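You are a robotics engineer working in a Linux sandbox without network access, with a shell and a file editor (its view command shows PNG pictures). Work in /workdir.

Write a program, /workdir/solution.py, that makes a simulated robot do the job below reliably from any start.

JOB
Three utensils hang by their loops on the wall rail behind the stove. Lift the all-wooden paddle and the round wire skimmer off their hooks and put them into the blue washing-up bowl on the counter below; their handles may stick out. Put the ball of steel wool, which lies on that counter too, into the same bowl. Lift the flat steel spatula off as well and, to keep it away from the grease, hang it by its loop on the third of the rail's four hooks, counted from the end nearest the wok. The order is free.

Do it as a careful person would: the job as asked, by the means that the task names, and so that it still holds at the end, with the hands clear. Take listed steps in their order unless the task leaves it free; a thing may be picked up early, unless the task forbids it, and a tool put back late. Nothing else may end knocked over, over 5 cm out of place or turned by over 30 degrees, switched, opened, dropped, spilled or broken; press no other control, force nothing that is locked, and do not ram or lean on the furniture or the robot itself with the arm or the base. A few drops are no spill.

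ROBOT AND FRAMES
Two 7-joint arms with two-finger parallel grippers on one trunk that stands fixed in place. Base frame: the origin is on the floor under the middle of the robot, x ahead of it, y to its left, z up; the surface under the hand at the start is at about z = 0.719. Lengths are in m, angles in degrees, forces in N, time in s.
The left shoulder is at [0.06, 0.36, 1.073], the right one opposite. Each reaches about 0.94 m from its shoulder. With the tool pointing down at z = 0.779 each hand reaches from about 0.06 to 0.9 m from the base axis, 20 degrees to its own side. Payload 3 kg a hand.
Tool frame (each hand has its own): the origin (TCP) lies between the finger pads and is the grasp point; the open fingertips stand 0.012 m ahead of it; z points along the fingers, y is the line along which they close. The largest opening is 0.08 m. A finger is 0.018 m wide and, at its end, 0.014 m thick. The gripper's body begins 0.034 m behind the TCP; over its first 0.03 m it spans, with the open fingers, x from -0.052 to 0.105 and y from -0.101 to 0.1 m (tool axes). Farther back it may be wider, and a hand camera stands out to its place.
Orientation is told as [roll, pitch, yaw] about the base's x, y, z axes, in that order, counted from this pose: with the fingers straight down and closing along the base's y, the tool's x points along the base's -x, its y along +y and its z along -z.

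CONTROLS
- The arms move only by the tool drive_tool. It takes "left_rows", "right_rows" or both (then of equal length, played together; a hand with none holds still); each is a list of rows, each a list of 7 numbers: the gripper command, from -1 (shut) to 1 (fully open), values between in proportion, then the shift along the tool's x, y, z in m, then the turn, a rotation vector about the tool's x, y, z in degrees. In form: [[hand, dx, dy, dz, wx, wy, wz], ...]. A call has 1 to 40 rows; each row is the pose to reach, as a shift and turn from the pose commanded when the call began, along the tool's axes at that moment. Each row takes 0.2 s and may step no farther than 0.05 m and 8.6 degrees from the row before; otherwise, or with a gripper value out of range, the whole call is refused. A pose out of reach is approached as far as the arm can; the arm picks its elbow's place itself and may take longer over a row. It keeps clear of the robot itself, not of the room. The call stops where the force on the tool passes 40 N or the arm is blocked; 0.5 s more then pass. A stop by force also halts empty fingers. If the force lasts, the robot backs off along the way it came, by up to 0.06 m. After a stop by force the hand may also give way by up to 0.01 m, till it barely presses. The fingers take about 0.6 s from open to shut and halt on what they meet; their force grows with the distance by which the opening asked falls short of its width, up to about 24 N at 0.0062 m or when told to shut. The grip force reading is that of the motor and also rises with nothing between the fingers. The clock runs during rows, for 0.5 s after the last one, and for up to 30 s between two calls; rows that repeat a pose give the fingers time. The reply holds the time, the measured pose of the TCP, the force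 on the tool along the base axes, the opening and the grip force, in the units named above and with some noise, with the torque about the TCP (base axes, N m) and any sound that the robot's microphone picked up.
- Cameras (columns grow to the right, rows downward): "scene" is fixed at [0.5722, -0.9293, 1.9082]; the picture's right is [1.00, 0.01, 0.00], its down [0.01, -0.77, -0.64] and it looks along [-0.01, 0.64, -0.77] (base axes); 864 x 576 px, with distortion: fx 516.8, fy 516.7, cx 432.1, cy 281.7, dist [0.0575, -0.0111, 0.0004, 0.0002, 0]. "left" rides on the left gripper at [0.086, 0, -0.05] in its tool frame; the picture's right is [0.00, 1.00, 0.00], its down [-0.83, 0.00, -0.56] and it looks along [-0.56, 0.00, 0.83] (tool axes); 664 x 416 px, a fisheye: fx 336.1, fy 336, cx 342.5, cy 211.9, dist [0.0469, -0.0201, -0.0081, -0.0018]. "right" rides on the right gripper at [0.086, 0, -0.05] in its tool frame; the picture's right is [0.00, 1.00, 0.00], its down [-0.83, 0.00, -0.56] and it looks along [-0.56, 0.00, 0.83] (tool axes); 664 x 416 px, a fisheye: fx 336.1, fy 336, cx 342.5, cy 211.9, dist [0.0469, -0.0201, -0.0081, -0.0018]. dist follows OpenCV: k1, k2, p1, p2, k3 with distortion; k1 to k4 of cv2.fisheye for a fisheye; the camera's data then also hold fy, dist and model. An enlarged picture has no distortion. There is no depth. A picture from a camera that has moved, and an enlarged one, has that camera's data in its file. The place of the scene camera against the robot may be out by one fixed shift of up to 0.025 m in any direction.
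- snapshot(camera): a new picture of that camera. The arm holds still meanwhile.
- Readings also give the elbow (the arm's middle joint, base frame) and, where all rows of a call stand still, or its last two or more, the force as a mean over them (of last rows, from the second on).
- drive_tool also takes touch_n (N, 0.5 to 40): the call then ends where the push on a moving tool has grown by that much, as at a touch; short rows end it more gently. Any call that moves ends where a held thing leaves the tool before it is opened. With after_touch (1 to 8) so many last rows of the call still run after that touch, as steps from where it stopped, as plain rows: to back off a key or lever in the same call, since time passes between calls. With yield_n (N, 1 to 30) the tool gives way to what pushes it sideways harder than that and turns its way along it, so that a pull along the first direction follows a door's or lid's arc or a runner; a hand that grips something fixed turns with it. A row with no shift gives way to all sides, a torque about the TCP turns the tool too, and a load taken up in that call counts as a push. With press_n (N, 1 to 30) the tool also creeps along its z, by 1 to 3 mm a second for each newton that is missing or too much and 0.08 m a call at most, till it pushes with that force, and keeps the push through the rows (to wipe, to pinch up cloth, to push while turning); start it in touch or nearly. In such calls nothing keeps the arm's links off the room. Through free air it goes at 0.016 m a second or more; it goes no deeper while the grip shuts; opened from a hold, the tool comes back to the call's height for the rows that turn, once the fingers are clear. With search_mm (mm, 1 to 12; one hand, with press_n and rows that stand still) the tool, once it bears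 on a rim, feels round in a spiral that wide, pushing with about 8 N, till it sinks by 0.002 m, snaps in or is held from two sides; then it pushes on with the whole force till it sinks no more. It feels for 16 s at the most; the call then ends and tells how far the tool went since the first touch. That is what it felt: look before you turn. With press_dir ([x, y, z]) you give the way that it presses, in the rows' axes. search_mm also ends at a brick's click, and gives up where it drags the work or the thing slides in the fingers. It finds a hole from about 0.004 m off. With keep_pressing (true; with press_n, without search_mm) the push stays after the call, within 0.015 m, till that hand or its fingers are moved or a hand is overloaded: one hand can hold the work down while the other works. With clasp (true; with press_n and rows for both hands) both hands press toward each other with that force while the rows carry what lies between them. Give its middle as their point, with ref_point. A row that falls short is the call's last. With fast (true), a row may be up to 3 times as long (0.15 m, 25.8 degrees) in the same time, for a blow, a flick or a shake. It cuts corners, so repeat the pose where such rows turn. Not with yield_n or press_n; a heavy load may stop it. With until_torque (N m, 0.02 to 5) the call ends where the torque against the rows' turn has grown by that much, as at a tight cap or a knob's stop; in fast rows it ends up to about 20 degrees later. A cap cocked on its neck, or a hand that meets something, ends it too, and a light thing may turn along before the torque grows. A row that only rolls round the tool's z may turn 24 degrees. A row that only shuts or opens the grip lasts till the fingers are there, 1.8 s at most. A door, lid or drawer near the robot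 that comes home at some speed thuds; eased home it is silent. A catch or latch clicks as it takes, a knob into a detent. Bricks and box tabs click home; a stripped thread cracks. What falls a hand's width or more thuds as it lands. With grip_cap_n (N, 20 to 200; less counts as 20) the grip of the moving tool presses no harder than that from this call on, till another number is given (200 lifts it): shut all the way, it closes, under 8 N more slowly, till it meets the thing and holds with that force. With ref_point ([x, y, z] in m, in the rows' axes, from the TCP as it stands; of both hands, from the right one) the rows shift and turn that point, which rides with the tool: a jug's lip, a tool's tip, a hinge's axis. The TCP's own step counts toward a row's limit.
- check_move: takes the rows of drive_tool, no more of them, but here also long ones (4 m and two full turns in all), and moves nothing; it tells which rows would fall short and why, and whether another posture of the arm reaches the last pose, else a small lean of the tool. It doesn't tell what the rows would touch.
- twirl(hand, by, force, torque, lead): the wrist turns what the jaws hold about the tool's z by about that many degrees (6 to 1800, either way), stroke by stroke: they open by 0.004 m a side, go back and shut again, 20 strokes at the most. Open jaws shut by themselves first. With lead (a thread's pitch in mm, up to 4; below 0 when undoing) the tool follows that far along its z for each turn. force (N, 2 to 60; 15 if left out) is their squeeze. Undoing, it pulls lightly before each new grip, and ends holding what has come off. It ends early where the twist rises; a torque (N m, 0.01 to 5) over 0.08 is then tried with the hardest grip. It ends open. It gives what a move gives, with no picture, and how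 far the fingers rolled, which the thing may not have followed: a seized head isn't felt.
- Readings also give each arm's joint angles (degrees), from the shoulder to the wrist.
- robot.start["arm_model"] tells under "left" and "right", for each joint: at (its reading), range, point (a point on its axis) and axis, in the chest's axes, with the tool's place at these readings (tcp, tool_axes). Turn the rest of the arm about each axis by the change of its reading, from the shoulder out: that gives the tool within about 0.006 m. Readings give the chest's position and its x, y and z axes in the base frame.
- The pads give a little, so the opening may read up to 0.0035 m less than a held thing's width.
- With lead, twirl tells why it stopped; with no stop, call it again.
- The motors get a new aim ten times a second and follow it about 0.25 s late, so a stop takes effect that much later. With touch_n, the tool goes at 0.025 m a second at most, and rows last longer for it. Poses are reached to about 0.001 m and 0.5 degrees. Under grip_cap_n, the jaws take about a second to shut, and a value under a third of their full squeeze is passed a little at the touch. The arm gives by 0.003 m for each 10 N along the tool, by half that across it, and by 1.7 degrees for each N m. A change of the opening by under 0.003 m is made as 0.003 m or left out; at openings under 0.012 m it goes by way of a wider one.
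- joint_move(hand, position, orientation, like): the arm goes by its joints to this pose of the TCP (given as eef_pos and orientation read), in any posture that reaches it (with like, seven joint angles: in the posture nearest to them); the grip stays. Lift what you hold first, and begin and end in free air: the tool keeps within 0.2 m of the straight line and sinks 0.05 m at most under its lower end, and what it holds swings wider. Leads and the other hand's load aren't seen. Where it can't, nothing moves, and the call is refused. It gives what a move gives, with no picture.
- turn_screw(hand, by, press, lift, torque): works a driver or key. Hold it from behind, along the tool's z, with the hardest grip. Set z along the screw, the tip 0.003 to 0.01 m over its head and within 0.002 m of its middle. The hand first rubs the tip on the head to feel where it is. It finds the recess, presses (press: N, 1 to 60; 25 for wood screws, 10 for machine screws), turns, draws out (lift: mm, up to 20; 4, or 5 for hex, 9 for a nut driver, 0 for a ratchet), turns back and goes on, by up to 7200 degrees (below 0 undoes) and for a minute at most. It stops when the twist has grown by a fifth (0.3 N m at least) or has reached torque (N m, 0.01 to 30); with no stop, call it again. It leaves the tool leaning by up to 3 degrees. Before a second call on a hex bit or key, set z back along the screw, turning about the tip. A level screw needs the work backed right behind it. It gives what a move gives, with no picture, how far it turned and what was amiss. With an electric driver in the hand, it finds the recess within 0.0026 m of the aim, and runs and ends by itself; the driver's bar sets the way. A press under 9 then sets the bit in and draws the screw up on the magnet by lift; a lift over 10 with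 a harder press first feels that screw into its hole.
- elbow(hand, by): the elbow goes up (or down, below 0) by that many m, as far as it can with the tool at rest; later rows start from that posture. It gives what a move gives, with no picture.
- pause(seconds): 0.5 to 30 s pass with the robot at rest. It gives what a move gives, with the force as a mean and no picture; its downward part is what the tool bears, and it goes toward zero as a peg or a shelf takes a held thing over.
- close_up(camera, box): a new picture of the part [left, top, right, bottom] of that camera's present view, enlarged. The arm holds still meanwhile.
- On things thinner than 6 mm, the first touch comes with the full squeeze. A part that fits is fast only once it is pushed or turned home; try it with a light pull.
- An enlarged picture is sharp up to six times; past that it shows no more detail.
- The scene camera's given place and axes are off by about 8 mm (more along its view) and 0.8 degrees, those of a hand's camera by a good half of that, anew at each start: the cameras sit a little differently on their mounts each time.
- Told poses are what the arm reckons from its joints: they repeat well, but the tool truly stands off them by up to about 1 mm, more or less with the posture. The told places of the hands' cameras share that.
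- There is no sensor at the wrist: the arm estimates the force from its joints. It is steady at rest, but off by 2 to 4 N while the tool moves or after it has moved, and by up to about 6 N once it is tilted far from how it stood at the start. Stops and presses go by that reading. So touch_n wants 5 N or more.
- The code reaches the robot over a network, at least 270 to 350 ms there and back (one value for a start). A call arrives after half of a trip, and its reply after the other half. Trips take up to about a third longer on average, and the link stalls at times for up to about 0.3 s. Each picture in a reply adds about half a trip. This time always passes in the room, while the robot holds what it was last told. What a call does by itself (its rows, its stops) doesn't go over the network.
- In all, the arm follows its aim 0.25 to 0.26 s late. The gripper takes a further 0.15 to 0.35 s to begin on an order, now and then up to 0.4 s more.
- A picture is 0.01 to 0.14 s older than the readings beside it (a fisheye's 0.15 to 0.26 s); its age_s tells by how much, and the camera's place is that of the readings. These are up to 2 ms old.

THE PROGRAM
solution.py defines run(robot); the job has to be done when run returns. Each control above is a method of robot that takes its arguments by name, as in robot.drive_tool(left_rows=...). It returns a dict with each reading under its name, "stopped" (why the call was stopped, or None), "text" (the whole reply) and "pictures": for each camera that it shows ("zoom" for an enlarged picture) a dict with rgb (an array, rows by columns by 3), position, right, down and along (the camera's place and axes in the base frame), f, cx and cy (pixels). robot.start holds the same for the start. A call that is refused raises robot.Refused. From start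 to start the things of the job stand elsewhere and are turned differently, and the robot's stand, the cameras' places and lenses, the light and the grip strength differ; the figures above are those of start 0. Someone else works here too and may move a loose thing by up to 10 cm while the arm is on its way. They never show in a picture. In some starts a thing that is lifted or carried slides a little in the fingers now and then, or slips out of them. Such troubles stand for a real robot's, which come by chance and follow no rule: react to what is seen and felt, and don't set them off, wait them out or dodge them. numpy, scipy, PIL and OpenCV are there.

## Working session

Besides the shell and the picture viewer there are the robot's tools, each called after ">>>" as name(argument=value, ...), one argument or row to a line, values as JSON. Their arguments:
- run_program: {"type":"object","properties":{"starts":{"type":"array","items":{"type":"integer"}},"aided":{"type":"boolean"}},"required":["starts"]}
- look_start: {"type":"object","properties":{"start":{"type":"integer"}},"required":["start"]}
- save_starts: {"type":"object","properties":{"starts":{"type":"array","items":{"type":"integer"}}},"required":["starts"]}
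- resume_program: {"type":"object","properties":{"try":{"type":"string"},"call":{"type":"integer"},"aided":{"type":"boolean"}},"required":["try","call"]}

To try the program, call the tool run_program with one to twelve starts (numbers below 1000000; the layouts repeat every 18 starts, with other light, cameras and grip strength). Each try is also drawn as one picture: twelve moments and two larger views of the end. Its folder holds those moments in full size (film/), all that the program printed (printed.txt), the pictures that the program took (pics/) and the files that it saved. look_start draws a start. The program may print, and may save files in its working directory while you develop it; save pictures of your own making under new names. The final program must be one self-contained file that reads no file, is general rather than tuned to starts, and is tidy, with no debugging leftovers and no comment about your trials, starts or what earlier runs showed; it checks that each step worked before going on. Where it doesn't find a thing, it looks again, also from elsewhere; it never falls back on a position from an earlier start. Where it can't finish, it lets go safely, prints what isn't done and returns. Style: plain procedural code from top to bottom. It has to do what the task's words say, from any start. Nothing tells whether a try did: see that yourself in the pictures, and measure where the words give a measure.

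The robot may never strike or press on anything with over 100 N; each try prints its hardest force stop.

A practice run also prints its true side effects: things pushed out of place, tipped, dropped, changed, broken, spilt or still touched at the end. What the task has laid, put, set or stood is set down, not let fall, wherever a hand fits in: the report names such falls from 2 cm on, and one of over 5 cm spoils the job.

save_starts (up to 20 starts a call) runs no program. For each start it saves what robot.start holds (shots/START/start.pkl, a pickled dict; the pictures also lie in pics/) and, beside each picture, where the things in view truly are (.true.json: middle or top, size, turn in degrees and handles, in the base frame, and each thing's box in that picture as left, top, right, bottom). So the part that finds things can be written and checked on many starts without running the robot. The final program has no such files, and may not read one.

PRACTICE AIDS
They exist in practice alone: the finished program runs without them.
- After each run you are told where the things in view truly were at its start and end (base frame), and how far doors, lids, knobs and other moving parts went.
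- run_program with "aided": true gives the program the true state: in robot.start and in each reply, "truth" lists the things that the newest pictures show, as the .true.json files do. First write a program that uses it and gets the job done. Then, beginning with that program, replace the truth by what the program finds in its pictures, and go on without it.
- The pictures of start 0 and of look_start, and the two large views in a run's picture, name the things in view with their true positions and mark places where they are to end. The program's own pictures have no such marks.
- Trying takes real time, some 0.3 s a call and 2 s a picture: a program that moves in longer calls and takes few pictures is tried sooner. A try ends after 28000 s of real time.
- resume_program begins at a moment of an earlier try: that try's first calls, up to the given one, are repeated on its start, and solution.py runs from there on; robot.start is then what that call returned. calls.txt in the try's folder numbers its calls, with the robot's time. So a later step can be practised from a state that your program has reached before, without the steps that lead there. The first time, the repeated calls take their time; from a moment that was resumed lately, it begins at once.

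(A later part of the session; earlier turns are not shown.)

```bash
cd /workdir && cat -n dev/main.py | sed -n 1,470p
```

```text
     1	"""Put the paddle, the skimmer and the steel wool into the bowl and hang the spatula on the third hook.
     2	
     3	The right arm does the handling. The left arm holds its camera beside the rail and watches the loops.
     4	Lengths are in metres and angles in degrees, in the base frame unless said otherwise. A utensil's pose
     5	is the middle of its loop and a frame: x through the loop, z up the handle (the base axes as it hangs).
     6	"""
     7	import contextlib
     8	import itertools
     9	
    10	import cv2
    11	import numpy as np
    12	from scipy.optimize import least_squares
    13	from scipy.spatial.transform import Rotation
    14	
    15	AHEAD, LEFT, UP = UPRIGHT = np.eye(3)
    16	
    17	PLACES = {"steel wool": "in the bowl", "paddle": "in the bowl", "skimmer": "in the bowl",
    18	          "spatula": "on the third hook"}
    19	TRIES = 6
    20	
    21	# Sizes of the things.
    22	COUNTER_Z = 0.719
    23	WOOL_RADIUS = 0.037
    24	RIM_Z, RIM_HALF, RIM_CORNER = COUNTER_Z + 0.15, np.array([0.18, 0.16]), 0.08
    25	FLOOR_Z, FLOOR_HALF = COUNTER_Z + 0.007, np.array([0.1375, 0.1175])
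    26	STOVE_TOP, STOVE_SETBACK = COUNTER_Z + 0.09, 0.12
    27	KNOB_TOP, KNOB_REACH, KNOB_INSET = COUNTER_Z + 0.072, 0.027, 0.095
    28	HANDLE_RADIUS, HANDLE_LENGTH, LOOP_OVER_HANDLE = 0.0093, 0.116, 0.016
    29	LOOP_TO_TIP = {"paddle": 0.322, "skimmer": 0.346, "spatula": 0.332}
    30	HOOK_COUNT, TARGET_HOOK = 4, 3
    31	
    32	# A hook, from the middle of a loop that hangs on it: its root, its tip, and the way (x, z, lean of
    33	# the utensil) on which the loop passes along it without rubbing.
    34	HOOK_ROOT, HOOK_TIP = np.array([0.028, 0, 0.005]), np.array([-0.032, 0, 0.016])
    35	HOOK_PATH = np.array([(0, 0.0047, 0), (-0.015, 0.0053, 15), (-0.0243, 0.0062, 26), (-0.032, 0.0158, 36),
    36	                      (-0.042, 0.029, 36)])
    37	HOOK_NUDGES = 0.002 * np.array([0 * UP, 0 * UP, UP, -UP, LEFT, -LEFT])
    38	
    39	# The robot. The open hand is a set of boxes (lowest and highest corner) in the tool frame.
    40	RIGHT_SHOULDER = np.array([0.06, -0.36, 1.073])
    41	FINGERS_DOWN = np.diag([-1.0, 1.0, -1.0])
    42	CAMERA_ON_TOOL, WRIST_BEHIND_TOOL = np.array([0.086, 0, -0.05]), 0.21
    43	HAND_BOXES = [((-0.009, 0.04, -0.034), (0.009, 0.056, 0.012)), ((-0.009, -0.056, -0.034), (0.009, -0.04, 0.012)),
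    44	              ((-0.01, 0.05, -0.034), (0.01, 0.075, -0.014)), ((-0.01, -0.075, -0.034), (0.01, -0.05, -0.014)),
    45	              ((-0.025, -0.102, -0.1), (0.025, 0.102, -0.034)), ((-0.055, -0.015, -0.086), (-0.024, 0.015, -0.04)),
    46	              ((0.024, -0.025, -0.09), (0.112, 0.025, -0.045)), ((-0.045, -0.045, -0.2), (0.045, 0.045, -0.1))]
    47	FREE_AIR = np.array([0.48, -0.38, 1.22])
    48	ELBOW_UP = [0, -25, 0, 120, 0, 85, 0]           # the posture for the counter and for the farthest reach
    49	ELBOW_OUT = [-100, 55, 130, 120, -40, 100, 35]  # the posture that keeps the wrist off its limit at the wall
    50	
    51	readings = {}   # the robot's newest readings
    52	jaws = {}       # each hand's gripper command
    53	mounts = {}     # how each hand camera sits off its told place: shift and turn (radians) in its own axes
    54	known = {}      # what has been found in this run
    55	
    56	
    57	class Trouble(Exception):
    58	    """A step did not work out."""
    59	
    60	
    61	def require(condition, complaint):
    62	    if not condition:
    63	        raise Trouble(complaint)
    64	
    65	
    66	# ---------------------------------------------------------------- geometry
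    67	
    68	def length(v):
    69	    return np.linalg.norm(v, axis=-1)
    70	
    71	
    72	def unit(v):
    73	    return v / length(v)[..., None]
    74	
    75	
    76	def turn(axis, degrees):
    77	    return Rotation.from_rotvec(axis * degrees, degrees=True).as_matrix()
    78	
    79	
    80	def turn_between(axes, other):
    81	    return Rotation.from_matrix(axes.T @ other).as_rotvec(degrees=True)
    82	
    83	
    84	def tool_axes(pitch, yaw=0, roll=0):
    85	    return turn(UP, yaw) @ turn(LEFT, pitch) @ turn(AHEAD, roll) @ FINGERS_DOWN
    86	
    87	
    88	def grid(origin, across, along, us, vs):
    89	    return origin + us[None, :, None] * across + vs[:, None, None] * along
    90	
    91	
    92	def level_grid(centre, z, half, cell):
    93	    steps = np.arange(-half, half + cell / 2, cell)
    94	    return grid(np.array([centre[0], centre[1], z]), LEFT, AHEAD, steps, steps)
    95	
    96	
    97	def meeting_point(eyes, rays):
    98	    """The point nearest to the rays, and by how much they miss it."""
    99	    across = [np.eye(3) - np.outer(ray, ray) for ray in rays]
   100	    point = np.linalg.lstsq(sum(across), sum(m @ eye for m, eye in zip(across, eyes)), rcond=None)[0]
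   101	    return point, max(length(m @ (point - eye)) for m, eye in zip(across, eyes))
   102	
   103	
   104	def beyond_box(points, low, high):
   105	    out = np.maximum(low - points, points - high)
   106	    return length(np.maximum(out, 0)) + np.minimum(out.max(-1), 0)
   107	
   108	
   109	def beyond_rim(points, centre, yaw):
   110	    """Level distance from the outline of the bowl's rim; below zero inside it."""
   111	    half = RIM_HALF - RIM_CORNER
   112	    return beyond_box(((points - centre) @ turn(UP, yaw))[..., :2], -half, half) - RIM_CORNER
   113	
   114	
   115	def clearance(points):
   116	    """How near each point comes to the stove, its knobs or the bowl."""
   117	    front, right_end, left_end = known["stove"]
   118	    stove = beyond_box(points, (front - 0.004, right_end - 0.01, 0), (2, left_end + 0.01, STOVE_TOP))
   119	    knobs = beyond_box(points, (front - KNOB_REACH, right_end + KNOB_INSET, KNOB_TOP - 0.035), (2, left_end, KNOB_TOP))
   120	    height = points[..., 2] - RIM_Z
   121	    bowl = np.maximum(beyond_rim(points, *known["bowl"]) + 0.25 * np.maximum(-height - 0.03, 0), height)
   122	    return np.min([stove, knobs, bowl], axis=0)
   123	
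   124	
   125	def over_counter(points):
   126	    return points[..., 0] > known["stove"][0] - STOVE_SETBACK
   127	
   128	
   129	# ---------------------------------------------------------------- moving
   130	
   131	def tool_pose(hand="right"):
   132	    roll, pitch, yaw = readings[hand + "_orientation"]
   133	    return np.array(readings[hand + "_eef_pos"]), tool_axes(pitch, yaw, roll)
   134	
   135	
   136	def rows_to(poses, hand="right"):
   137	    position, axes = tool_pose(hand)
   138	    return [[jaws[hand], *((p - position) @ axes).tolist(), *turn_between(axes, a).tolist()] for p, a in poses]
   139	
   140	
   141	def touched():
   142	    """Whether the last call was stopped by something in the way, rather than by a thing slipping out."""
   143	    return bool(readings["stopped"]) and "left the tool" not in readings["stopped"]
   144	
   145	
   146	def move(robot, position, axes, hand="right", step=0.045, within=0.005, **options):
   147	    """Drive the tool along a straight line. True if it arrived without touching anything."""
   148	    for _ in range(3):
   149	        start, start_axes = tool_pose(hand)
   150	        spin = turn_between(start_axes, axes)
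   151	        count = min(40, 1 + int(max(length(position - start) / step, length(spin) / (8 if step > 0.01 else 3))))
   152	        shares = np.arange(1, count + 1) / count
   153	        poses = [(start + (position - start) * s, start_axes @ turn(spin, s)) for s in shares]
   154	        readings.update(robot.drive_tool(**{hand + "_rows": rows_to(poses, hand)}, **options))
   155	        if touched():
   156	            return False
   157	        reached, reached_axes = tool_pose(hand)
   158	        miss = max(length(position - reached), 0.001 * length(turn_between(reached_axes, axes)))
   159	        if miss < within:
   160	            break
   161	    return miss < 0.005
   162	
   163	
   164	def in_reach(robot, poses):
   165	    return "short" not in robot.check_move(right_rows=rows_to(poses))["text"]
   166	
   167	
   168	def set_jaws(robot, opening):
   169	    """Open the right hand that wide, or shut it with 0. Gives the gap that is left."""
   170	    jaws["right"] = opening / 0.04 - 1
   171	    known.pop("grip", None)
   172	    readings.update(robot.drive_tool(right_rows=rows_to([tool_pose()] * 2)))
   173	    return readings["right_finger_gap"]
   174	
   175	
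   176	def holding():
   177	    return jaws["right"] == -1 and readings["right_finger_gap"] > 0.008
   178	
   179	
   180	def withdraw(robot, posture=None):
   181	    """Take the right hand into free air, from over the counter straight up first, and there into a posture."""
   182	    position, axes = tool_pose()
   183	    if position[2] < 1.0:
   184	        move(robot, np.array([position[0], position[1], 1.0]), axes)
   185	        require(tool_pose()[0][2] > RIM_Z + 0.04, "the hand does not come up from the counter")
   186	    require(move(robot, FREE_AIR, tool_axes(0)) or not touched(), "the arm is not free")
   187	    if posture:
   188	        with contextlib.suppress(robot.Refused):
   189	            readings.update(robot.joint_move(hand="right", position=FREE_AIR.tolist(), orientation=[0, 0, 0],
   190	                                             like=posture))
   191	
   192	
   193	# ---------------------------------------------------------------- pictures
   194	
   195	def look(robot, camera="right"):
   196	    return dict(robot.snapshot(camera=camera)["pictures"][camera], camera=camera)
   197	
   198	
   199	def watch(robot, point, radius):
   200	    """An enlarged picture of the left camera round a point."""
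   201	    view = known["side view"]
   202	    half = min(150, radius * view["f"] / length(point - view["position"]))
   203	    size = np.array(view["rgb"].shape[1::-1])
   204	    corner = np.clip(project(view, point) - half, 0, size - 2 * half)
   205	    box = [int(v) for v in (*corner, *(corner + 2 * half))]
   206	    return dict(robot.close_up(camera="left", box=box)["pictures"]["zoom"], camera="left")
   207	
   208	
   209	def camera_pose(pic, mount=None):
   210	    mount = mounts[pic["camera"]] if mount is None else mount
   211	    axes = np.array([pic["right"], pic["down"], pic["along"]])
   212	    return pic["position"] + mount[:3] @ axes, Rotation.from_rotvec(mount[3:]).as_matrix() @ axes
   213	
   214	
   215	def project(pic, points):
   216	    eye, axes = camera_pose(pic)
   217	    x, y, z = np.moveaxis((points - eye) @ axes.T, -1, 0)
   218	    if pic.get("model") == "fisheye":
   219	        r = np.hypot(x, y) + 1e-12
   220	        angle = np.minimum(np.arctan2(r, z), 1.3)
   221	        scale = angle * np.polyval([*pic["dist"][::-1], 1], angle ** 2) / r
   222	    else:
   223	        scale = 1 / np.maximum(z, 1e-6)
   224	    return np.stack([pic["cx"] + pic["f"] * x * scale, pic["cy"] + pic.get("fy", pic["f"]) * y * scale], -1)
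   225	
   226	
   227	def sample(pic, image, points):
   228	    """What an image made from the picture shows at a grid of points in the room; nan out of view."""
   229	    pixels = project(pic, points).clip(-9, 9999).astype(np.float32)
   230	    return cv2.remap(image, pixels, None, cv2.INTER_LINEAR, borderValue=(np.nan,) * 3)
   231	
   232	
   233	def colours(pic, blur):
   234	    return cv2.GaussianBlur(pic["rgb"].astype(np.float32), (0, 0), blur)
   235	
   236	
   237	def tint(pic, more, less):
   238	    """By how much one colour ("r", "g" or "b") outweighs another, whatever the brightness."""
   239	    rgb = colours(pic, 0.8)
   240	    return (rgb[..., "rgb".index(more)] - rgb[..., "rgb".index(less)]) / (rgb.sum(2) + 20)
   241	
   242	
   243	def wood(pic):
   244	    """From 0 to 1: how much redder than the wall each pixel is."""
   245	    if "wood" not in pic:
   246	        red = tint(pic, "r", "g")
   247	        pic["wood"] = np.clip((red - np.median(red) - 0.015) / 0.07, 0, 1)
   248	    return pic["wood"]
   249	
   250	
   251	# ---------------------------------------------------------------- seeing the utensils
   252	
   253	def sight_handles(pic):
   254	    """Rays to the tops of the three largest upright wooden bars, from left to right."""
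   255	    eye = camera_pose(pic)[0]
   256	    plane = grid(eye + 0.5 * AHEAD, LEFT, -UP, np.arange(-0.6, 0.6, 0.002), np.arange(-0.4, 0.3, 0.002))
   257	    mask = (sample(pic, wood(pic), plane) > 0.5).astype(np.uint8)
   258	    mask = cv2.morphologyEx(mask, cv2.MORPH_OPEN, np.ones((35, 3), np.uint8))
   259	    count, labels, stats, _ = cv2.connectedComponentsWithStats(mask)
   260	    tops = []
   261	    for k in sorted(range(1, count), key=lambda k: -stats[k, cv2.CC_STAT_AREA]):
   262	        row = stats[k, cv2.CC_STAT_TOP]
   263	        columns = np.nonzero(labels[row + 10] == k)[0]
   264	        if row > 0 and 3 <= len(columns) <= 25:
   265	            tops.append(plane[row, columns].mean(0))
   266	    return [unit(top - eye) for top in sorted(tops[:3], key=lambda top: -top[1])]
   267	
   268	
   269	def wood_edges(pic, points, outward, reach):
   270	    """Move each point along its outward line to where the wood ends, and tell for which that worked."""
   271	    steps = np.linspace(-reach, reach, 49)
   272	    inside = sample(pic, wood(pic), points[:, None] + steps[None, :, None] * outward[:, None])
   273	    gain = np.cumsum(np.nan_to_num(inside) - 0.5, axis=1)
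   274	    rough = steps[(gain - np.minimum.accumulate(gain, axis=1)).argmax(1)]
   275	    pixel = 0.001 / length(project(pic, points + 0.001 * outward) - project(pic, points)).clip(0.001)
   276	    steps = np.linspace(-3.5, 3.5, 29)
   277	    lines = points[:, None] + (rough[:, None] + steps * pixel[:, None])[..., None] * outward[:, None]
   278	    inside = sample(pic, wood(pic), lines)
   279	    good = (inside[:, 0] - inside[:, -1] > 0.4) & (np.abs(rough) < 0.97 * reach)
   280	    change = length(np.diff(np.nan_to_num(sample(pic, colours(pic, 0.5), lines)), axis=1))
   281	    change = np.maximum(change - 0.5 * change.max(1, keepdims=True), 0) + 1e-9
   282	    offset = rough + pixel * (change @ (steps[1:] + steps[:-1]) / 2) / change.sum(1)
   283	    return points + offset[:, None] * outward, good
   284	
   285	
   286	def handle_outline(pic, loop, axis, reach):
   287	    """Find a handle's sides and upper end near where they are expected.
   288	
   289	    For each point found: its depth under the loop, its offset from the handle's axis, and the
   290	    normal of the plane through the camera in which it was seen.
   291	    """
   292	    eye = camera_pose(pic)[0]
   293	    sight = loop - LOOP_OVER_HANDLE * axis - eye
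   294	    side = unit(np.cross(axis, sight))
   295	    crest = -np.cross(side, axis) * np.sign(sight @ axis)
   296	    arc = np.radians(np.linspace(-45, 45, 8))[:, None]
   297	    sides = np.repeat([side, -side], 20, axis=0)
   298	    depth = LOOP_OVER_HANDLE + np.r_[np.tile(np.linspace(0.01, HANDLE_LENGTH - 0.01, 20), 2), np.zeros(8)]
   299	    offset = HANDLE_RADIUS * np.r_[sides, np.cos(arc) * crest + np.sin(arc) * side]
   300	    tangent = np.r_[np.tile(axis, (40, 1)), np.cos(arc) * side - np.sin(arc) * crest]
   301	    outward = np.r_[sides, np.tile(unit(np.cross(sight, side)), (8, 1))]
   302	    found, good = wood_edges(pic, loop - depth[:, None] * axis + offset, outward, reach)
   303	    return depth[good], offset[good], unit(np.cross(tangent, found - eye))[good]
   304	
   305	
   306	def soften(errors):
   307	    """Keep outliers from ruling a fit."""
   308	    return errors / (1 + errors ** 2 / 4) ** 0.35
   309	
   310	
   311	def fit_rail(pics, loops):
   312	    """Fit the hanging handles and the mounts of both hand cameras to all the pictures at once."""
   313	    count = len(loops)
   314	    cameras = list(mounts)
   315	
   316	    def unpack(x):
   317	        errors, loops, leans, shifts = np.split(x, [12, 12 + 3 * count, 12 + 5 * count])
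   318	        return errors.reshape(2, 6), loops.reshape(-1, 3), leans.reshape(-1, 2), shifts.reshape(-1, 3)
   319	
   320	    def misfit(x, outlines):
   321	        errors, loops, leans, shifts = unpack(x)
   322	        axes = np.c_[leans, np.ones(count)]
   323	        terms = [(errors / np.repeat([0.004, 0.006], 3)).ravel(), leans.ravel() / 0.01, shifts.ravel() / 0.0003]
   324	        for pic, shift, (which, depth, offset, normal) in zip(pics, shifts, outlines):
   325	            eye, view = camera_pose(pic, errors[cameras.index(pic["camera"])])
   326	            points = loops[which] - depth[:, None] * axes[which] + offset - eye - shift
   327	            noise = 0.0002 + 0.6 * length(loops.mean(0) - pic["position"]) / pic["f"]
   328	            terms.append(0.5 * soften((points * (normal @ view)).sum(1) / noise))
   329	        return np.concatenate(terms)
   330	
   331	    x = np.r_[np.ravel(list(mounts.values())), np.ravel(loops), np.zeros(2 * count + 3 * len(pics))]
   332	    for reach in (0.02, 0.008, 0.003):
   333	        outlines = []
   334	        for pic in pics:
   335	            parts = [handle_outline(pic, loop, unit(np.r_[lean, 1]), reach) for loop, lean in zip(*unpack(x)[1:3])]
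   336	            depth, offset, normal = (np.concatenate(column) for column in zip(*parts))
   337	            which = np.repeat(np.arange(count), [len(part[0]) for part in parts])
   338	            outlines.append((which, depth, offset, normal @ camera_pose(pic)[1].T))
   339	        fit = least_squares(misfit, x, x_scale=0.001, max_nfev=15, args=(outlines,))
   340	        x = fit.x
   341	        mounts.update(zip(cameras, unpack(x)[0]))
   342	    points_seen = np.bincount(np.concatenate([outline[0] for outline in outlines]), minlength=count)
   343	    require(points_seen.min() > 80 and np.std(fit.fun) < 0.8, "the pictures of the rail do not agree")
   344	    return unpack(x)[1]
   345	
   346	
   347	def fit_handle(pic, loop, frame, axes, slack):
   348	    """The pose of one utensil, or None if it is not there.
   349	
   350	    slack tells how far it may have shifted along, and turned (radians) about, the given axes.
   351	    """
   352	    eye = camera_pose(pic)[0]
   353	
   354	    def moved(x):
   355	        return loop + axes @ x[:3], Rotation.from_rotvec(axes @ x[3:]).as_matrix() @ frame
   356	
   357	    def gaps(x, depth, offset, normal):
   358	        new_loop, new_frame = moved(x)
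   359	        return ((new_loop - depth[:, None] * new_frame[:, 2] + offset - eye) * normal).sum(1)
   360	
   361	    x = np.zeros(6)
   362	    for reach in (0.03, 0.012, 0.005, 0.003):
   363	        outline = handle_outline(pic, moved(x)[0], moved(x)[1][:, 2], reach)
   364	        x = least_squares(lambda x: np.r_[x / slack, soften(gaps(x, *outline) * 8 / reach)], x, x_scale=slack).x
   365	    return moved(x) if np.sum(np.abs(gaps(x, *outline)) < 0.001) >= 16 else None
   366	
   367	
   368	def steeliness(pics, centre, half_width, half_height):
   369	    """How much bluer than the wall an upright patch is: above zero for steel, far below for wood."""
   370	    patch = grid(centre, LEFT, UP, np.linspace(-half_width, half_width, 9), np.linspace(-half_height, half_height, 9))
   371	    blues = [tint(pic, "b", "r") for pic in pics]
   372	    values = np.array([sample(pic, blue - np.median(blue), patch) for pic, blue in zip(pics, blues)])
   373	    require(np.isfinite(values).any(), "a part of the rail is out of view")
   374	    return np.nanmedian(values)
   375	
   376	
   377	def name_utensils(pics, loops):
   378	    """Tell the utensils by their heads: wood, open wire, sheet steel."""
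   379	    heads = np.array([steeliness(pics, loop - 0.29 * UP, 0.018, 0.018) for loop in loops])
   380	    require(np.diff(np.sort(heads)).min() > 0.03, "the utensils cannot be told apart")
   381	    return dict(zip(("paddle", "skimmer", "spatula"), loops[np.argsort(heads)]))
   382	
   383	
   384	def list_hooks(pics, loops):
   385	    """Where a loop hangs on each hook, from left to right. The empty hook is where the steel rail goes on."""
   386	    along = loops[0, 1] - loops[:, 1]
   387	    slots = np.round(along / np.diff(along).min())
   388	    pitch, first = np.polyfit(slots, loops, 1)
   389	    choices = [first + np.arange(start, start + HOOK_COUNT)[:, None] * pitch
   390	               for start in range(int(slots[-1]) - HOOK_COUNT + 1, 1)]
   391	    require(choices, "the hooks are not evenly spaced")
   392	    return max(choices, key=lambda hooks: min(steeliness(pics, hook + HOOK_ROOT, 0.04, 0.006) for hook in hooks))
   393	
   394	
   395	# ---------------------------------------------------------------- seeing the counter
   396	
   397	def on_open_counter(points):
   398	    return over_counter(points) & (clearance(points) > 0)
   399	
   400	
   401	def within_bowl(points):
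   402	    return beyond_rim(points, *known["bowl"]) < -0.03
   403	
   404	
   405	def find_wool(pic, centre, half, where=on_open_counter, least=0.25):
   406	    """The middle of a ring of fine, bristly texture within that square, or None."""
   407	    cell, border = 0.0015, 40
   408	    plane = level_grid(centre, COUNTER_Z + 0.022, half + border * cell, cell)
   409	    light = sample(pic, np.log(colours(pic, 0.6).mean(2) + 8), plane)
   410	    hidden = cv2.dilate(np.isnan(light).astype(np.uint8), np.ones((7, 7), np.uint8)) > 0
   411	    light = np.nan_to_num(light)
   412	    rough = np.minimum(cv2.GaussianBlur(np.abs(light - cv2.medianBlur(light, 5)), (0, 0), 1.0) / 0.06, 1)
   413	    rough[hidden] = 0
   414	    u, v = np.mgrid[-36:37, -36:37] * cell
   415	    radius, sector = np.hypot(u, v), ((np.arctan2(u, v) / np.pi + 1) * 4).astype(int) % 8
   416	
   417	    def sectors(inner, outer):
   418	        parts = [(sector == k) & (radius > inner) & (radius < outer) for k in range(8)]
   419	        return np.sort([cv2.filter2D(rough, -1, (part / part.sum()).astype(np.float32)) for part in parts], 0)
   420	
   421	    score = sectors(0.015, WOOL_RADIUS - 0.002)[:3].mean(0) - sectors(WOOL_RADIUS + 0.004, 0.054)[3:5].mean(0)
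   422	    score, plane = (a[border:-border, border:-border] for a in (score * where(plane), plane))
   423	    if score.max() < least:
   424	        return None
   425	    weight = np.maximum(score - 0.6 * score.max(), 0) * (length(plane - plane.reshape(-1, 3)[score.argmax()]) < 0.02)
   426	    return np.tensordot(weight, plane, 2) / weight.sum()
   427	
   428	
   429	def bowl_blue(pic):
   430	    """From 0 to 1: how well each pixel has the bowl's colour."""
   431	    blue = tint(pic, "b", "g")
   432	    return np.clip((blue - min(np.percentile(blue, 25), 0) - 0.1) / 0.06, 0, 1)
   433	
   434	
   435	def find_bowl(pic):
   436	    """The middle of the rim, the heading of its long axis, and the share of its outline that was seen."""
   437	    blue = bowl_blue(pic)
   438	    centre, yaws = pic["position"] + 0.2 * AHEAD, np.arange(-90, 90, 6)
   439	    for cell, half, band in ((0.008, 0.56, 0.02), (0.002, 0.02, 0.008)):
   440	        border = round(0.24 / cell)
   441	        plane = level_grid(centre, RIM_Z, half + border * cell, cell)
   442	        seen = np.nan_to_num(sample(pic, blue, plane) - 0.5)
   443	        window = level_grid(np.zeros(3), 0, border * cell, cell)
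   444	        matches = []
   445	        for yaw in yaws:
   446	            out = beyond_rim(window, 0, yaw) / band
   447	            outline = (-np.clip(4 * out, -1, 1) * np.clip(2 - 2 * np.abs(out), 0, 1)).astype(np.float32)
   448	            match = cv2.matchTemplate(seen, outline / outline.clip(0).sum(), cv2.TM_CCORR)
   449	            _, score, _, (column, row) = cv2.minMaxLoc(match)
   450	            matches.append((plane[row + border, column + border], yaw, score))
   451	        centre, yaw, score = max(matches, key=lambda match: match[2])
   452	        yaws = yaw + np.arange(-8, 9)
   453	    return centre, yaw, score
   454	
   455	
   456	def find_stove(pic):
   457	    """The stove's dark blue front panel: its x and the y of both ends of what is in view, or None."""
   458	    blue = tint(pic, "b", "r")
   459	    bowl = cv2.morphologyEx((bowl_blue(pic) > 0.9).astype(np.uint8), cv2.MORPH_OPEN, np.ones((15, 15), np.uint8))
   460	    blue[cv2.dilate(bowl, np.ones((13, 13), np.uint8)) > 0] = np.nan
   461	    xs, ys = np.arange(0.25, 0.75, 0.002), np.arange(-0.9, 0.9, 0.005)
   462	
   463	    def band(*depths):
   464	        return np.mean([sample(pic, blue, grid((STOVE_TOP - d) * UP, LEFT, AHEAD, ys, xs)) for d in depths], 0)
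   465	
   466	    upper, lower = band(0.011, 0.019, 0.029), band(0.037, 0.047, 0.057)
   467	    contrast = np.minimum(upper, lower) - np.maximum(band(0.074, 0.084), band(-0.003, -0.013))
   468	    row = np.nan_to_num(contrast).clip(0, 0.1).sum(1).argmax()
   469	    strength = np.nan_to_num((upper + lower)[row] / 2 - np.nanmedian(blue))
   470	    panel = (strength > max(0.03, 0.45 * np.sort(strength)[-40])).astype(np.uint8)[None]
```

```bash
cd /workdir && cat -n dev/main.py | sed -n 470,930p
```

```text
   470	    panel = (strength > max(0.03, 0.45 * np.sort(strength)[-40])).astype(np.uint8)[None]
   471	    panel = cv2.morphologyEx(panel, cv2.MORPH_OPEN, np.ones((1, 3), np.uint8))
   472	    panel = cv2.morphologyEx(panel, cv2.MORPH_CLOSE, np.ones((1, 11), np.uint8))
   473	    count, labels = cv2.connectedComponents(panel)
   474	    span = max((ys[labels[0] == k] for k in range(1, count)), key=len, default=[])
   475	    return (xs[row], span[0], span[-1]) if len(span) > 45 else None
   476	
   477	
   478	# ---------------------------------------------------------------- looking round
   479	
   480	def counter_views(robot):
   481	    """Pictures of the counter from one place after another, for as long as they are asked for."""
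   482	    withdraw(robot, ELBOW_UP)
   483	    for place in ((0.38, -0.27, 1.1), (0.38, -0.05, 1.15), (0.4, -0.55, 1.12), (0.6, -0.45, 1.2), (0.5, -0.2, 1.25)):
   484	        move(robot, np.array(place), tool_axes(12))
   485	        yield look(robot)
   486	
   487	
   488	def survey_counter(robot):
   489	    """Find the stove and the bowl."""
   490	    for pic in counter_views(robot):
   491	        stove, (centre, yaw, seen) = find_stove(pic), find_bowl(pic)
   492	        if stove:
   493	            known.setdefault("stove", stove)
   494	        if seen > 0.15:
   495	            known.setdefault("bowl", (centre, yaw))
   496	        if "stove" in known and "bowl" in known:
   497	            locate_bowl(robot)
   498	            return
   499	    raise Trouble("the stove or the bowl is not to be seen")
   500	
   501	
   502	def locate_bowl(robot):
   503	    """Measure the bowl from above, following it if it has moved. The hand stays there; gives the picture."""
   504	    for aside in (0, 0, 0.06, -0.06, -0.15):
   505	        above = np.array([known["bowl"][0][0] + 0.02, known["bowl"][0][1] + aside, 1.15])
   506	        move(robot, above, tool_axes(13))
   507	        require(not touched(), "the way to the bowl was cut short")
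   508	        pic = look(robot)
   509	        centre, yaw, seen = find_bowl(pic)
   510	        if seen > 0.15:
   511	            known["bowl"] = centre, yaw
   512	        if seen > 0.35 and length((centre - above)[:2]) < 0.11:
   513	            return pic
   514	    raise Trouble("the bowl is not to be seen")
   515	
   516	
   517	def sight_rail(robot, shift):
   518	    """Find the three loops roughly, from two places that both show them. Also gives those pictures."""
   519	    sightings = []
   520	    for x, y in ((0.54, -0.43), (0.54, -0.18), (0.5, -0.31), (0.5, -0.05), (0.5, -0.6), (0.58, -0.36)):
   521	        move(robot, shift + [x, y, 1.32], tool_axes(-52))
   522	        pic = look(robot)
   523	        rays = sight_handles(pic)
   524	        if len(rays) < 3:
   525	            continue
   526	        for other, other_rays in sightings:
   527	            eyes = camera_pose(pic)[0], camera_pose(other)[0]
   528	            tops, misses = map(np.array, zip(*(meeting_point(eyes, pair) for pair in zip(rays, other_rays))))
   529	            if misses.max() < 0.01 and np.ptp(tops[:, [0, 2]], axis=0).max() < 0.03:
   530	                return tops + LOOP_OVER_HANDLE * UP, [other, pic]
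   531	        sightings.append((pic, rays))
   532	    raise Trouble("the utensils are not to be seen")
   533	
   534	
   535	def survey_rail(robot, shift):
   536	    """Post the left camera, measure and name the utensils, and find the hooks. The views lie off by the shift."""
   537	    mounts.update(left=np.zeros(6), right=np.zeros(6))
   538	    withdraw(robot, ELBOW_OUT)
   539	    loops, wide_pics = sight_rail(robot, shift)
   540	    axes = tool_axes(-64, -50)
   541	    post = loops[0] + [-0.22, 0.3, -0.02] - axes @ CAMERA_ON_TOOL
   542	    move(robot, np.array([0.45, post[1] + 0.05, 1.45]), tool_axes(-35, -25), hand="left")
   543	    move(robot, post, axes, hand="left")
   544	    known["side view"] = look(robot, "left")
   545	    pics = wide_pics + [watch(robot, loop - 0.05 * UP, 0.09) for loop in loops]
   546	    for offset, pitch, yaw, roll in (((-0.15, -0.12, -0.02), -62, 28, 0), ((-0.14, 0, -0.08), -75, 0, 0),
   547	                                     ((-0.14, 0, 0.01), -62, 0, 60), ((-0.14, 0, 0.01), -62, 0, -85),
   548	                                     ((-0.14, 0.1, -0.02), -62, -20, 0), ((-0.14, 0, 0.03), -40, 0, 0)):
   549	        move(robot, loops.mean(0) + shift + offset, tool_axes(pitch, yaw) @ turn(UP, roll))
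   550	        pics.append(look(robot))
   551	    loops = fit_rail(pics, loops)
   552	    known["loops"] = name_utensils(wide_pics, loops)
   553	    known["hooks"] = list_hooks(wide_pics, loops)
   554	
   555	
   556	def survey(robot):
   557	    """Make out the rail and the counter, from other places if the pictures fall short."""
   558	    for shift in 0.03 * np.array([0 * UP, -AHEAD - LEFT, -UP, LEFT - AHEAD]):
   559	        try:
   560	            if "hooks" not in known:
   561	                survey_rail(robot, shift)
   562	            return survey_counter(robot)
   563	        except Trouble as trouble:
   564	            print(f"Looking round: {trouble}.")
   565	    raise Trouble("the things of the job cannot be made out")
   566	
   567	
   568	def target_hook():
   569	    """The wok stands on the stove, so the hooks count from the stove's side."""
   570	    stove_on_left = np.mean(known["stove"][1:]) > known["hooks"][:, 1].mean()
   571	    return known["hooks"][TARGET_HOOK - 1 if stove_on_left else -TARGET_HOOK]
   572	
   573	
   574	# ---------------------------------------------------------------- the steel wool
   575	
   576	def bowl_lane():
   577	    """The bowl's axes with x along the side that points most nearly ahead, and half the floor's length that way."""
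   578	    yaw = known["bowl"][1]
   579	    quarters = round(yaw / 90)
   580	    return turn(UP, yaw - 90 * quarters), FLOOR_HALF[quarters % 2]
   581	
   582	
   583	def locate_wool(robot):
   584	    """Find the steel wool on the counter, and measure it from close above."""
   585	    for pic in counter_views(robot):
   586	        wool = find_wool(pic, pic["position"] + 0.25 * AHEAD, 0.4)
   587	        if wool is not None:
   588	            move(robot, np.array([wool[0] + 0.02, wool[1], 1.1]), tool_axes(10))
   589	            move(robot, np.array([wool[0] + 0.02, wool[1], 0.97]), tool_axes(10))
   590	            wool = find_wool(look(robot), wool, 0.12, least=0.4)
   591	            if wool is not None:
   592	                return wool
   593	            withdraw(robot)
   594	    raise Trouble("it is not to be seen")
   595	
   596	
   597	def plan_wool_grasp(robot, wool):
   598	    """Three poses down to the steel wool: as upright as the things beside it allow, and in reach both ways.
   599	
   600	    The fingertips go nearly down to the counter, since a ball that is pinched above its middle pops out.
   601	    """
   602	    hand = np.array([point for low, high in HAND_BOXES for point in itertools.product(
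   603	        *(np.linspace(a, b, 2 + int((b - a) / 0.015)) for a, b in zip(low, high)))])
   604	    plans = []
   605	    for pitch, yaw, back, rise in itertools.product(range(25, -31, -5), range(-60, 91, 15), (0, 0.006), (0, 0.006)):
   606	        axes = tool_axes(pitch, yaw)
   607	        grasp = np.r_[wool[:2], COUNTER_Z + 0.017 + rise] - back * turn(UP, yaw)[:, 0]
   608	        near = grasp - 0.045 * axes[:, 2]
   609	        way = [near + 0.15 * UP, near, grasp]
   610	        swept = np.r_[np.linspace(way[0], near, 8), np.linspace(near, grasp, 4)[1:]][:, None] + hand @ axes.T
   611	        room = clearance(swept).min()
   612	        cramp = 0.325 - length((grasp - WRIST_BEHIND_TOOL * axes[:, 2] - RIGHT_SHOULDER)[:2])
   613	        cost = abs(pitch) / 10 + abs(yaw) / 20 + back / 0.003 + rise / 0.0015
   614	        cost += max(0.012 - room, 0) / 0.002 + max(cramp, 0) / 0.015
   615	        cost += 5 * sum(length(turn_between(axes, failed)) < 12 for failed in known["failed grasps"])
   616	        if room > 0.001 and np.all(swept[over_counter(swept), 2] > COUNTER_Z):
   617	            plans.append((cost, [(position, axes) for position in way]))
   618	    for _, way in sorted(plans, key=lambda plan: plan[0])[:25]:
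   619	        if in_reach(robot, way + way[1::-1] + [(FREE_AIR, tool_axes(0))]):
   620	            return way
   621	    raise Trouble("there is no room to grasp it")
   622	
   623	
   624	def pick_wool(robot, wool):
   625	    """Lift the steel wool, unless it turns out to lie elsewhere by now. Gives the hand's pitch."""
   626	    high, near, grasp = plan_wool_grasp(robot, wool)
   627	    set_jaws(robot, 0.08)
   628	    moved = False
   629	    if move(robot, *high) and move(robot, *near, step=0.01, within=0.002, touch_n=9):
   630	        seen = find_wool(look(robot), wool, 0.04, least=0.2)
   631	        moved = seen is None or abs((seen - wool) @ near[1][:, 1]) > 0.012
   632	        if not moved:
   633	            move(robot, *grasp, step=0.005, touch_n=7)
   634	        if length(tool_pose()[0] - grasp[0]) < 0.004 and set_jaws(robot, 0) < 0.02:
   635	            set_jaws(robot, 0.08)
   636	        move(robot, *near, step=0.02)
   637	    if not (moved or holding()):
   638	        known["failed grasps"].append(grasp[1])
   639	    move(robot, *high)
   640	    withdraw(robot)
   641	    require(not moved, "it has been moved")
   642	    require(holding(), "it is not in the hand")
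   643	    return np.degrees(np.arcsin(-grasp[1][0, 2]))
   644	
   645	
   646	def lay_wool(robot, pitch):
   647	    """Set the steel wool down on the bowl's floor, between the places for the two utensils."""
   648	    for allowance in (0.015, 0.025, 0.035):
   649	        locate_bowl(robot)
   650	        lane = bowl_lane()[0]
   651	        axes = lane @ tool_axes(pitch / 2.5)
   652	        spot = known["bowl"][0] + 0.035 * lane[:, 0] + (FLOOR_Z + 0.014 - RIM_Z) * UP
   653	        if move(robot, spot + 0.2 * UP, axes) and move(robot, spot + 0.05 * UP, axes, step=0.01, touch_n=8):
   654	            move(robot, spot, axes, step=0.004, touch_n=5)
   655	        require(holding(), "it slipped out of the hand")
   656	        down = length(tool_pose()[0] - spot) < allowance
   657	        if down:
   658	            set_jaws(robot, 0.08)
   659	        move(robot, tool_pose()[0] + 0.25 * UP, axes)
   660	        if down:
   661	            return
   662	    raise Trouble("it does not get down to the bowl's floor")
   663	
   664	
   665	def wool_in_bowl(robot):
   666	    return find_wool(locate_bowl(robot), known["bowl"][0], 0.17, within_bowl) is not None
   667	
   668	
   669	# ---------------------------------------------------------------- the utensils
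   670	
   671	def note_grip(loop, frame):
   672	    position, axes = tool_pose()
   673	    known["grip"] = (loop - position) @ axes, axes.T @ frame
   674	
   675	
   676	def held_pose():
   677	    (position, axes), (loop, frame) = tool_pose(), known["grip"]
   678	    return position + axes @ loop, axes @ frame
   679	
   680	
   681	def carry(robot, loop, frame, **options):
   682	    """Bring the held utensil to a pose. True if it arrived without touching anything."""
   683	    axes = frame @ known["grip"][1].T
   684	    arrived = move(robot, loop - axes @ known["grip"][0], axes, **options)
   685	    require(holding(), "it slipped out of the hand")
   686	    return arrived
   687	
   688	
   689	def check_grip(robot):
   690	    """See from the side how the utensil sits in the fingers, where it can slide and swivel."""
   691	    for radius in (0.08, 0.13):
   692	        loop, frame = held_pose()
   693	        pic = watch(robot, loop - 0.04 * frame[:, 2], radius)
   694	        seen = fit_handle(pic, loop, frame, tool_pose()[1], np.array([0.01, 0.0001, 0.02, 0.001, 0.2, 0.001]))
   695	        if seen:
   696	            return note_grip(*seen)
   697	
   698	
   699	def follow_hook(robot, hook, path):
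   700	    """Lead the loop along a path by the hook. False at the first touch."""
   701	    return all(carry(robot, hook + [x, 0, z], turn(LEFT, lean), step=0.004, within=0.0015, touch_n=6)
   702	               for x, z, lean in path)
   703	
   704	
   705	def facing_pose(loop):
   706	    """A pose from which the right camera shows the whole of a hanging utensil."""
   707	    x, y, _ = loop - RIGHT_SHOULDER
   708	    return loop + [-0.17, 0, -0.09], tool_axes(-60, np.degrees(np.arctan2(y, x)) / 2)
   709	
   710	
   711	def see_hanging(robot, loop):
   712	    """The loop of a utensil that hangs about there, seen from where the hand is, or None."""
   713	    seen = fit_handle(look(robot), loop, UPRIGHT, UPRIGHT, np.array([0.0002, 0.01, 0.0005, 0.02, 0.02, 0.001]))
   714	    return seen and seen[0]
   715	
   716	
   717	def find_hanging(robot, loop):
   718	    """Look for a utensil that hangs about there, from in front and from aside. Gives its loop, or None."""
   719	    position, axes = facing_pose(loop)
   720	    for shift in (0 * UP, -0.03 * AHEAD - 0.06 * LEFT):
   721	        move(robot, position + shift, axes)
   722	        seen = see_hanging(robot, loop)
   723	        if seen is not None:
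   724	            return seen
   725	
   726	
   727	def grasp_handle(robot, name):
   728	    """Grip a hanging utensil by its handle, low enough for the hand to stay clear of the hook."""
   729	    loop = known["loops"][name]
   730	    axes = facing_pose(loop)[1] @ turn(LEFT, -20)
   731	    depth = 0.1 if name == "spatula" else 0.088
   732	    withdraw(robot, ELBOW_OUT if length(loop - RIGHT_SHOULDER) < 0.96 else ELBOW_UP)
   733	    set_jaws(robot, 0.06)
   734	    seen = find_hanging(robot, loop)
   735	    require(seen is not None, "it is not on its hook")
   736	    require(move(robot, seen - depth * UP - 0.06 * axes[:, 2], axes), "it is out of reach")
   737	    seen = see_hanging(robot, seen)
   738	    require(seen is not None, "it is no longer on its hook")
   739	    if abs(seen[1] - loop[1]) > 0.003:
   740	        loop = seen
   741	    require(move(robot, loop - depth * UP, axes, step=0.01, within=0.0006, touch_n=10), "the hand did not get to it")
   742	    require(abs(set_jaws(robot, 0) - 2 * HANDLE_RADIUS) < 0.004, "the fingers missed its handle")
   743	    note_grip(loop, UPRIGHT)
   744	    return loop
   745	
   746	
   747	def unhook(robot, hook):
   748	    """Lead the held loop off a hook, looking where it really is after every touch, and draw back."""
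   749	    for nudge in HOOK_NUDGES:
   750	        loop, frame = held_pose()
   751	        x, _, z = loop - hook
   752	        if (hook + HOOK_TIP - loop) @ frame[:, 0] > 0.007:
   753	            require(carry(robot, loop - 0.03 * AHEAD, frame, step=0.005, touch_n=8), "it is caught at the rail")
   754	            return
   755	        xs, zs, leans = HOOK_PATH[::-1].T
   756	        if abs(z - np.interp(x, xs, zs)) > 0.012:
   757	            carry(robot, loop + (xs[0] - 0.01 - x) * AHEAD, frame, step=0.004, touch_n=6)
   758	        else:
   759	            x = min(x + 0.004, 0)
   760	            path = [(x, np.interp(x, xs, zs), np.interp(x, xs, leans)), *HOOK_PATH[HOOK_PATH[:, 0] < x - 0.002]]
   761	            follow_hook(robot, hook + nudge, path)
   762	        check_grip(robot)
   763	    raise Trouble("it does not come off its hook")
   764	
   765	
   766	def rest_on_hook(robot, hook):
   767	    """Lower the held loop till the hook bears it. True if it is felt and seen to do so."""
   768	    carry(robot, hook - 0.008 * UP, UPRIGHT, step=0.002, touch_n=5)
   769	    borne = touched()
   770	    check_grip(robot)
   771	    return borne and np.all(np.abs(held_pose()[0] - hook) < [0.02, 0.006, 0.006])
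   772	
   773	
   774	def leave_rail(robot):
   775	    """Open the hand and draw it straight back from the wall."""
   776	    set_jaws(robot, 0.06)
   777	    position, axes = tool_pose()
   778	    move(robot, position - 0.06 * axes[:, 2], axes, step=0.02)
   779	
   780	
   781	def hang(robot, hook):
   782	    """Thread the held utensil's loop onto a hook and let go once the hook bears it."""
   783	    x, z, lean = HOOK_PATH[-1]
   784	    for nudge in HOOK_NUDGES:
   785	        require(carry(robot, hook + [x - 0.03, 0, z], turn(LEFT, lean)), "the hook is out of reach")
   786	        check_grip(robot)
   787	        if follow_hook(robot, hook + nudge, HOOK_PATH[::-1]) and rest_on_hook(robot, hook + nudge):
   788	            return leave_rail(robot)
   789	        check_grip(robot)
   790	        unhook(robot, hook)
   791	    raise Trouble("its loop does not go onto the hook")
   792	
   793	
   794	def resting_pose(name):
   795	    """A utensil's pose in the bowl: its head on the floor at the near end, its handle on the far rim."""
   796	    lane, half = bowl_lane()
   797	    side = -1 if name == "paddle" else 1
   798	    slope = np.degrees(np.arctan2(RIM_Z - FLOOR_Z + 0.003, 2 * half + 0.015))
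   799	    frame = lane @ turn(UP, -3 * side) @ turn(LEFT, 90 - slope)
   800	    tip = known["bowl"][0] + lane @ [0.008 - half, 0.048 * side, FLOOR_Z + 0.008 - RIM_Z]
   801	    return tip + LOOP_TO_TIP[name] * frame[:, 2], frame
   802	
   803	
   804	def lay_utensil(robot, name):
   805	    """Carry the held utensil from the rail to the bowl and let go once it lies there."""
   806	    loop, frame = held_pose()
   807	    carry(robot, loop + [-0.04, 0, -0.03], turn(LEFT, 45))
   808	    for allowance in (0.015, 0.03, 0.045):
   809	        locate_bowl(robot)
   810	        loop, frame = resting_pose(name)
   811	        if carry(robot, loop + 0.2 * UP, frame) and carry(robot, loop + 0.03 * UP, frame, step=0.01, touch_n=8):
   812	            carry(robot, loop, frame, step=0.004, touch_n=6)
   813	        down = length(held_pose()[0] - loop) < allowance
   814	        if down:
   815	            set_jaws(robot, 0.04)
   816	        position, axes = tool_pose()
   817	        move(robot, position + 0.2 * UP, axes)
   818	        if down:
   819	            return
   820	    raise Trouble("it does not get down into the bowl")
   821	
   822	
   823	def utensil_in_bowl(robot, name):
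   824	    """Whether a wooden handle shows in the bowl about where that utensil belongs."""
   825	    pic = locate_bowl(robot)
   826	    loop, frame = resting_pose(name)
   827	    strip = grid(loop, frame[:, 1], -frame[:, 2], np.arange(-0.03, 0.03, 0.002), np.arange(0.05, 0.12, 0.005))
   828	    red = tint(pic, "r", "b")
   829	    return (sample(pic, red - np.median(red[bowl_blue(pic) == 0]), strip) > 0.04).any(1).mean() > 0.6
   830	
   831	
   832	# ---------------------------------------------------------------- the job
   833	
   834	def put_back(robot, name):
   835	    """Leave the held utensil on the hook where its loop is, or else hang it where it came from."""
   836	    loop = held_pose()[0]
   837	    hook = min(known["hooks"], key=lambda hook: length(hook - loop))
   838	    if length(hook - loop) < 0.03 and rest_on_hook(robot, hook):
   839	        known["loops"][name] = hook
   840	        leave_rail(robot)
   841	    else:
   842	        unhook(robot, hook)
   843	        hang(robot, known["loops"][name])
   844	
   845	
   846	def let_go(robot, name):
   847	    """After a failed step: hang up or set down what is still in the hand, and get the hand clear."""
   848	    if holding() and "grip" in known:
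   849	        with contextlib.suppress(Trouble):
   850	            put_back(robot, name)
   851	    if "hooks" in known and length(known["hooks"] - 0.09 * UP - tool_pose()[0]).min() < 0.07:
   852	        leave_rail(robot)
   853	    if holding():
   854	        withdraw(robot)
   855	        above = known["bowl"][0] + 0.3 * UP
   856	        if move(robot, above, tool_axes(0)):
   857	            move(robot, above + (FLOOR_Z + 0.014 - above[2]) * UP, tool_axes(0), step=0.012, touch_n=6)
   858	        set_jaws(robot, 0.08)
   859	    withdraw(robot)
   860	
   861	
   862	def bring(robot, name):
   863	    """One go at taking a thing to its place."""
   864	    if name == "steel wool":
   865	        lay_wool(robot, pick_wool(robot, locate_wool(robot)))
   866	    elif name == "spatula":
   867	        require(find_hanging(robot, target_hook()) is None, "its hook is taken")
   868	        unhook(robot, grasp_handle(robot, name))
   869	        hang(robot, target_hook())
   870	        known["loops"][name] = target_hook()
   871	    else:
   872	        unhook(robot, grasp_handle(robot, name))
   873	        lay_utensil(robot, name)
   874	
   875	
   876	def in_place(robot, name):
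   877	    """Look whether a thing is where it has to end."""
   878	    if name == "steel wool":
   879	        return wool_in_bowl(robot)
   880	    if name == "spatula":
   881	        hook = target_hook()
   882	        return length(known["loops"][name] - hook) < 0.02 and find_hanging(robot, hook) is not None
   883	    return utensil_in_bowl(robot, name)
   884	
   885	
   886	def settle(robot, name):
   887	    """Take a thing to its place, anew after each failure. True once it is seen there."""
   888	    for _ in range(TRIES):
   889	        try:
   890	            bring(robot, name)
   891	        except (Trouble, robot.Refused) as trouble:
   892	            print(f"The {name}: {trouble}.")
   893	            let_go(robot, name)
   894	        if in_place(robot, name):
   895	            return True
   896	    return False
   897	
   898	
   899	def run(robot):
   900	    readings.update(robot.start)
   901	    jaws.update(left=1.0, right=1.0)
   902	    known.clear()
   903	    known["failed grasps"] = []
   904	    left_start = tool_pose("left")
   905	    done = dict.fromkeys(PLACES, False)
   906	    try:
   907	        survey(robot)
   908	        for name in PLACES:
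   909	            done[name] = settle(robot, name)
   910	        for name in ("paddle", "skimmer"):
   911	            done[name] = in_place(robot, name)
   912	    except (Trouble, robot.Refused) as trouble:
   913	        print(f"Cannot go on: {trouble}.")
   914	    with contextlib.suppress(Trouble, robot.Refused):
   915	        move(robot, *left_start, hand="left")
   916	        withdraw(robot)
   917	    for name, place in PLACES.items():
   918	        print(f"The {name} is {place}." if done[name] else f"NOT DONE: the {name} is not {place}.")
```

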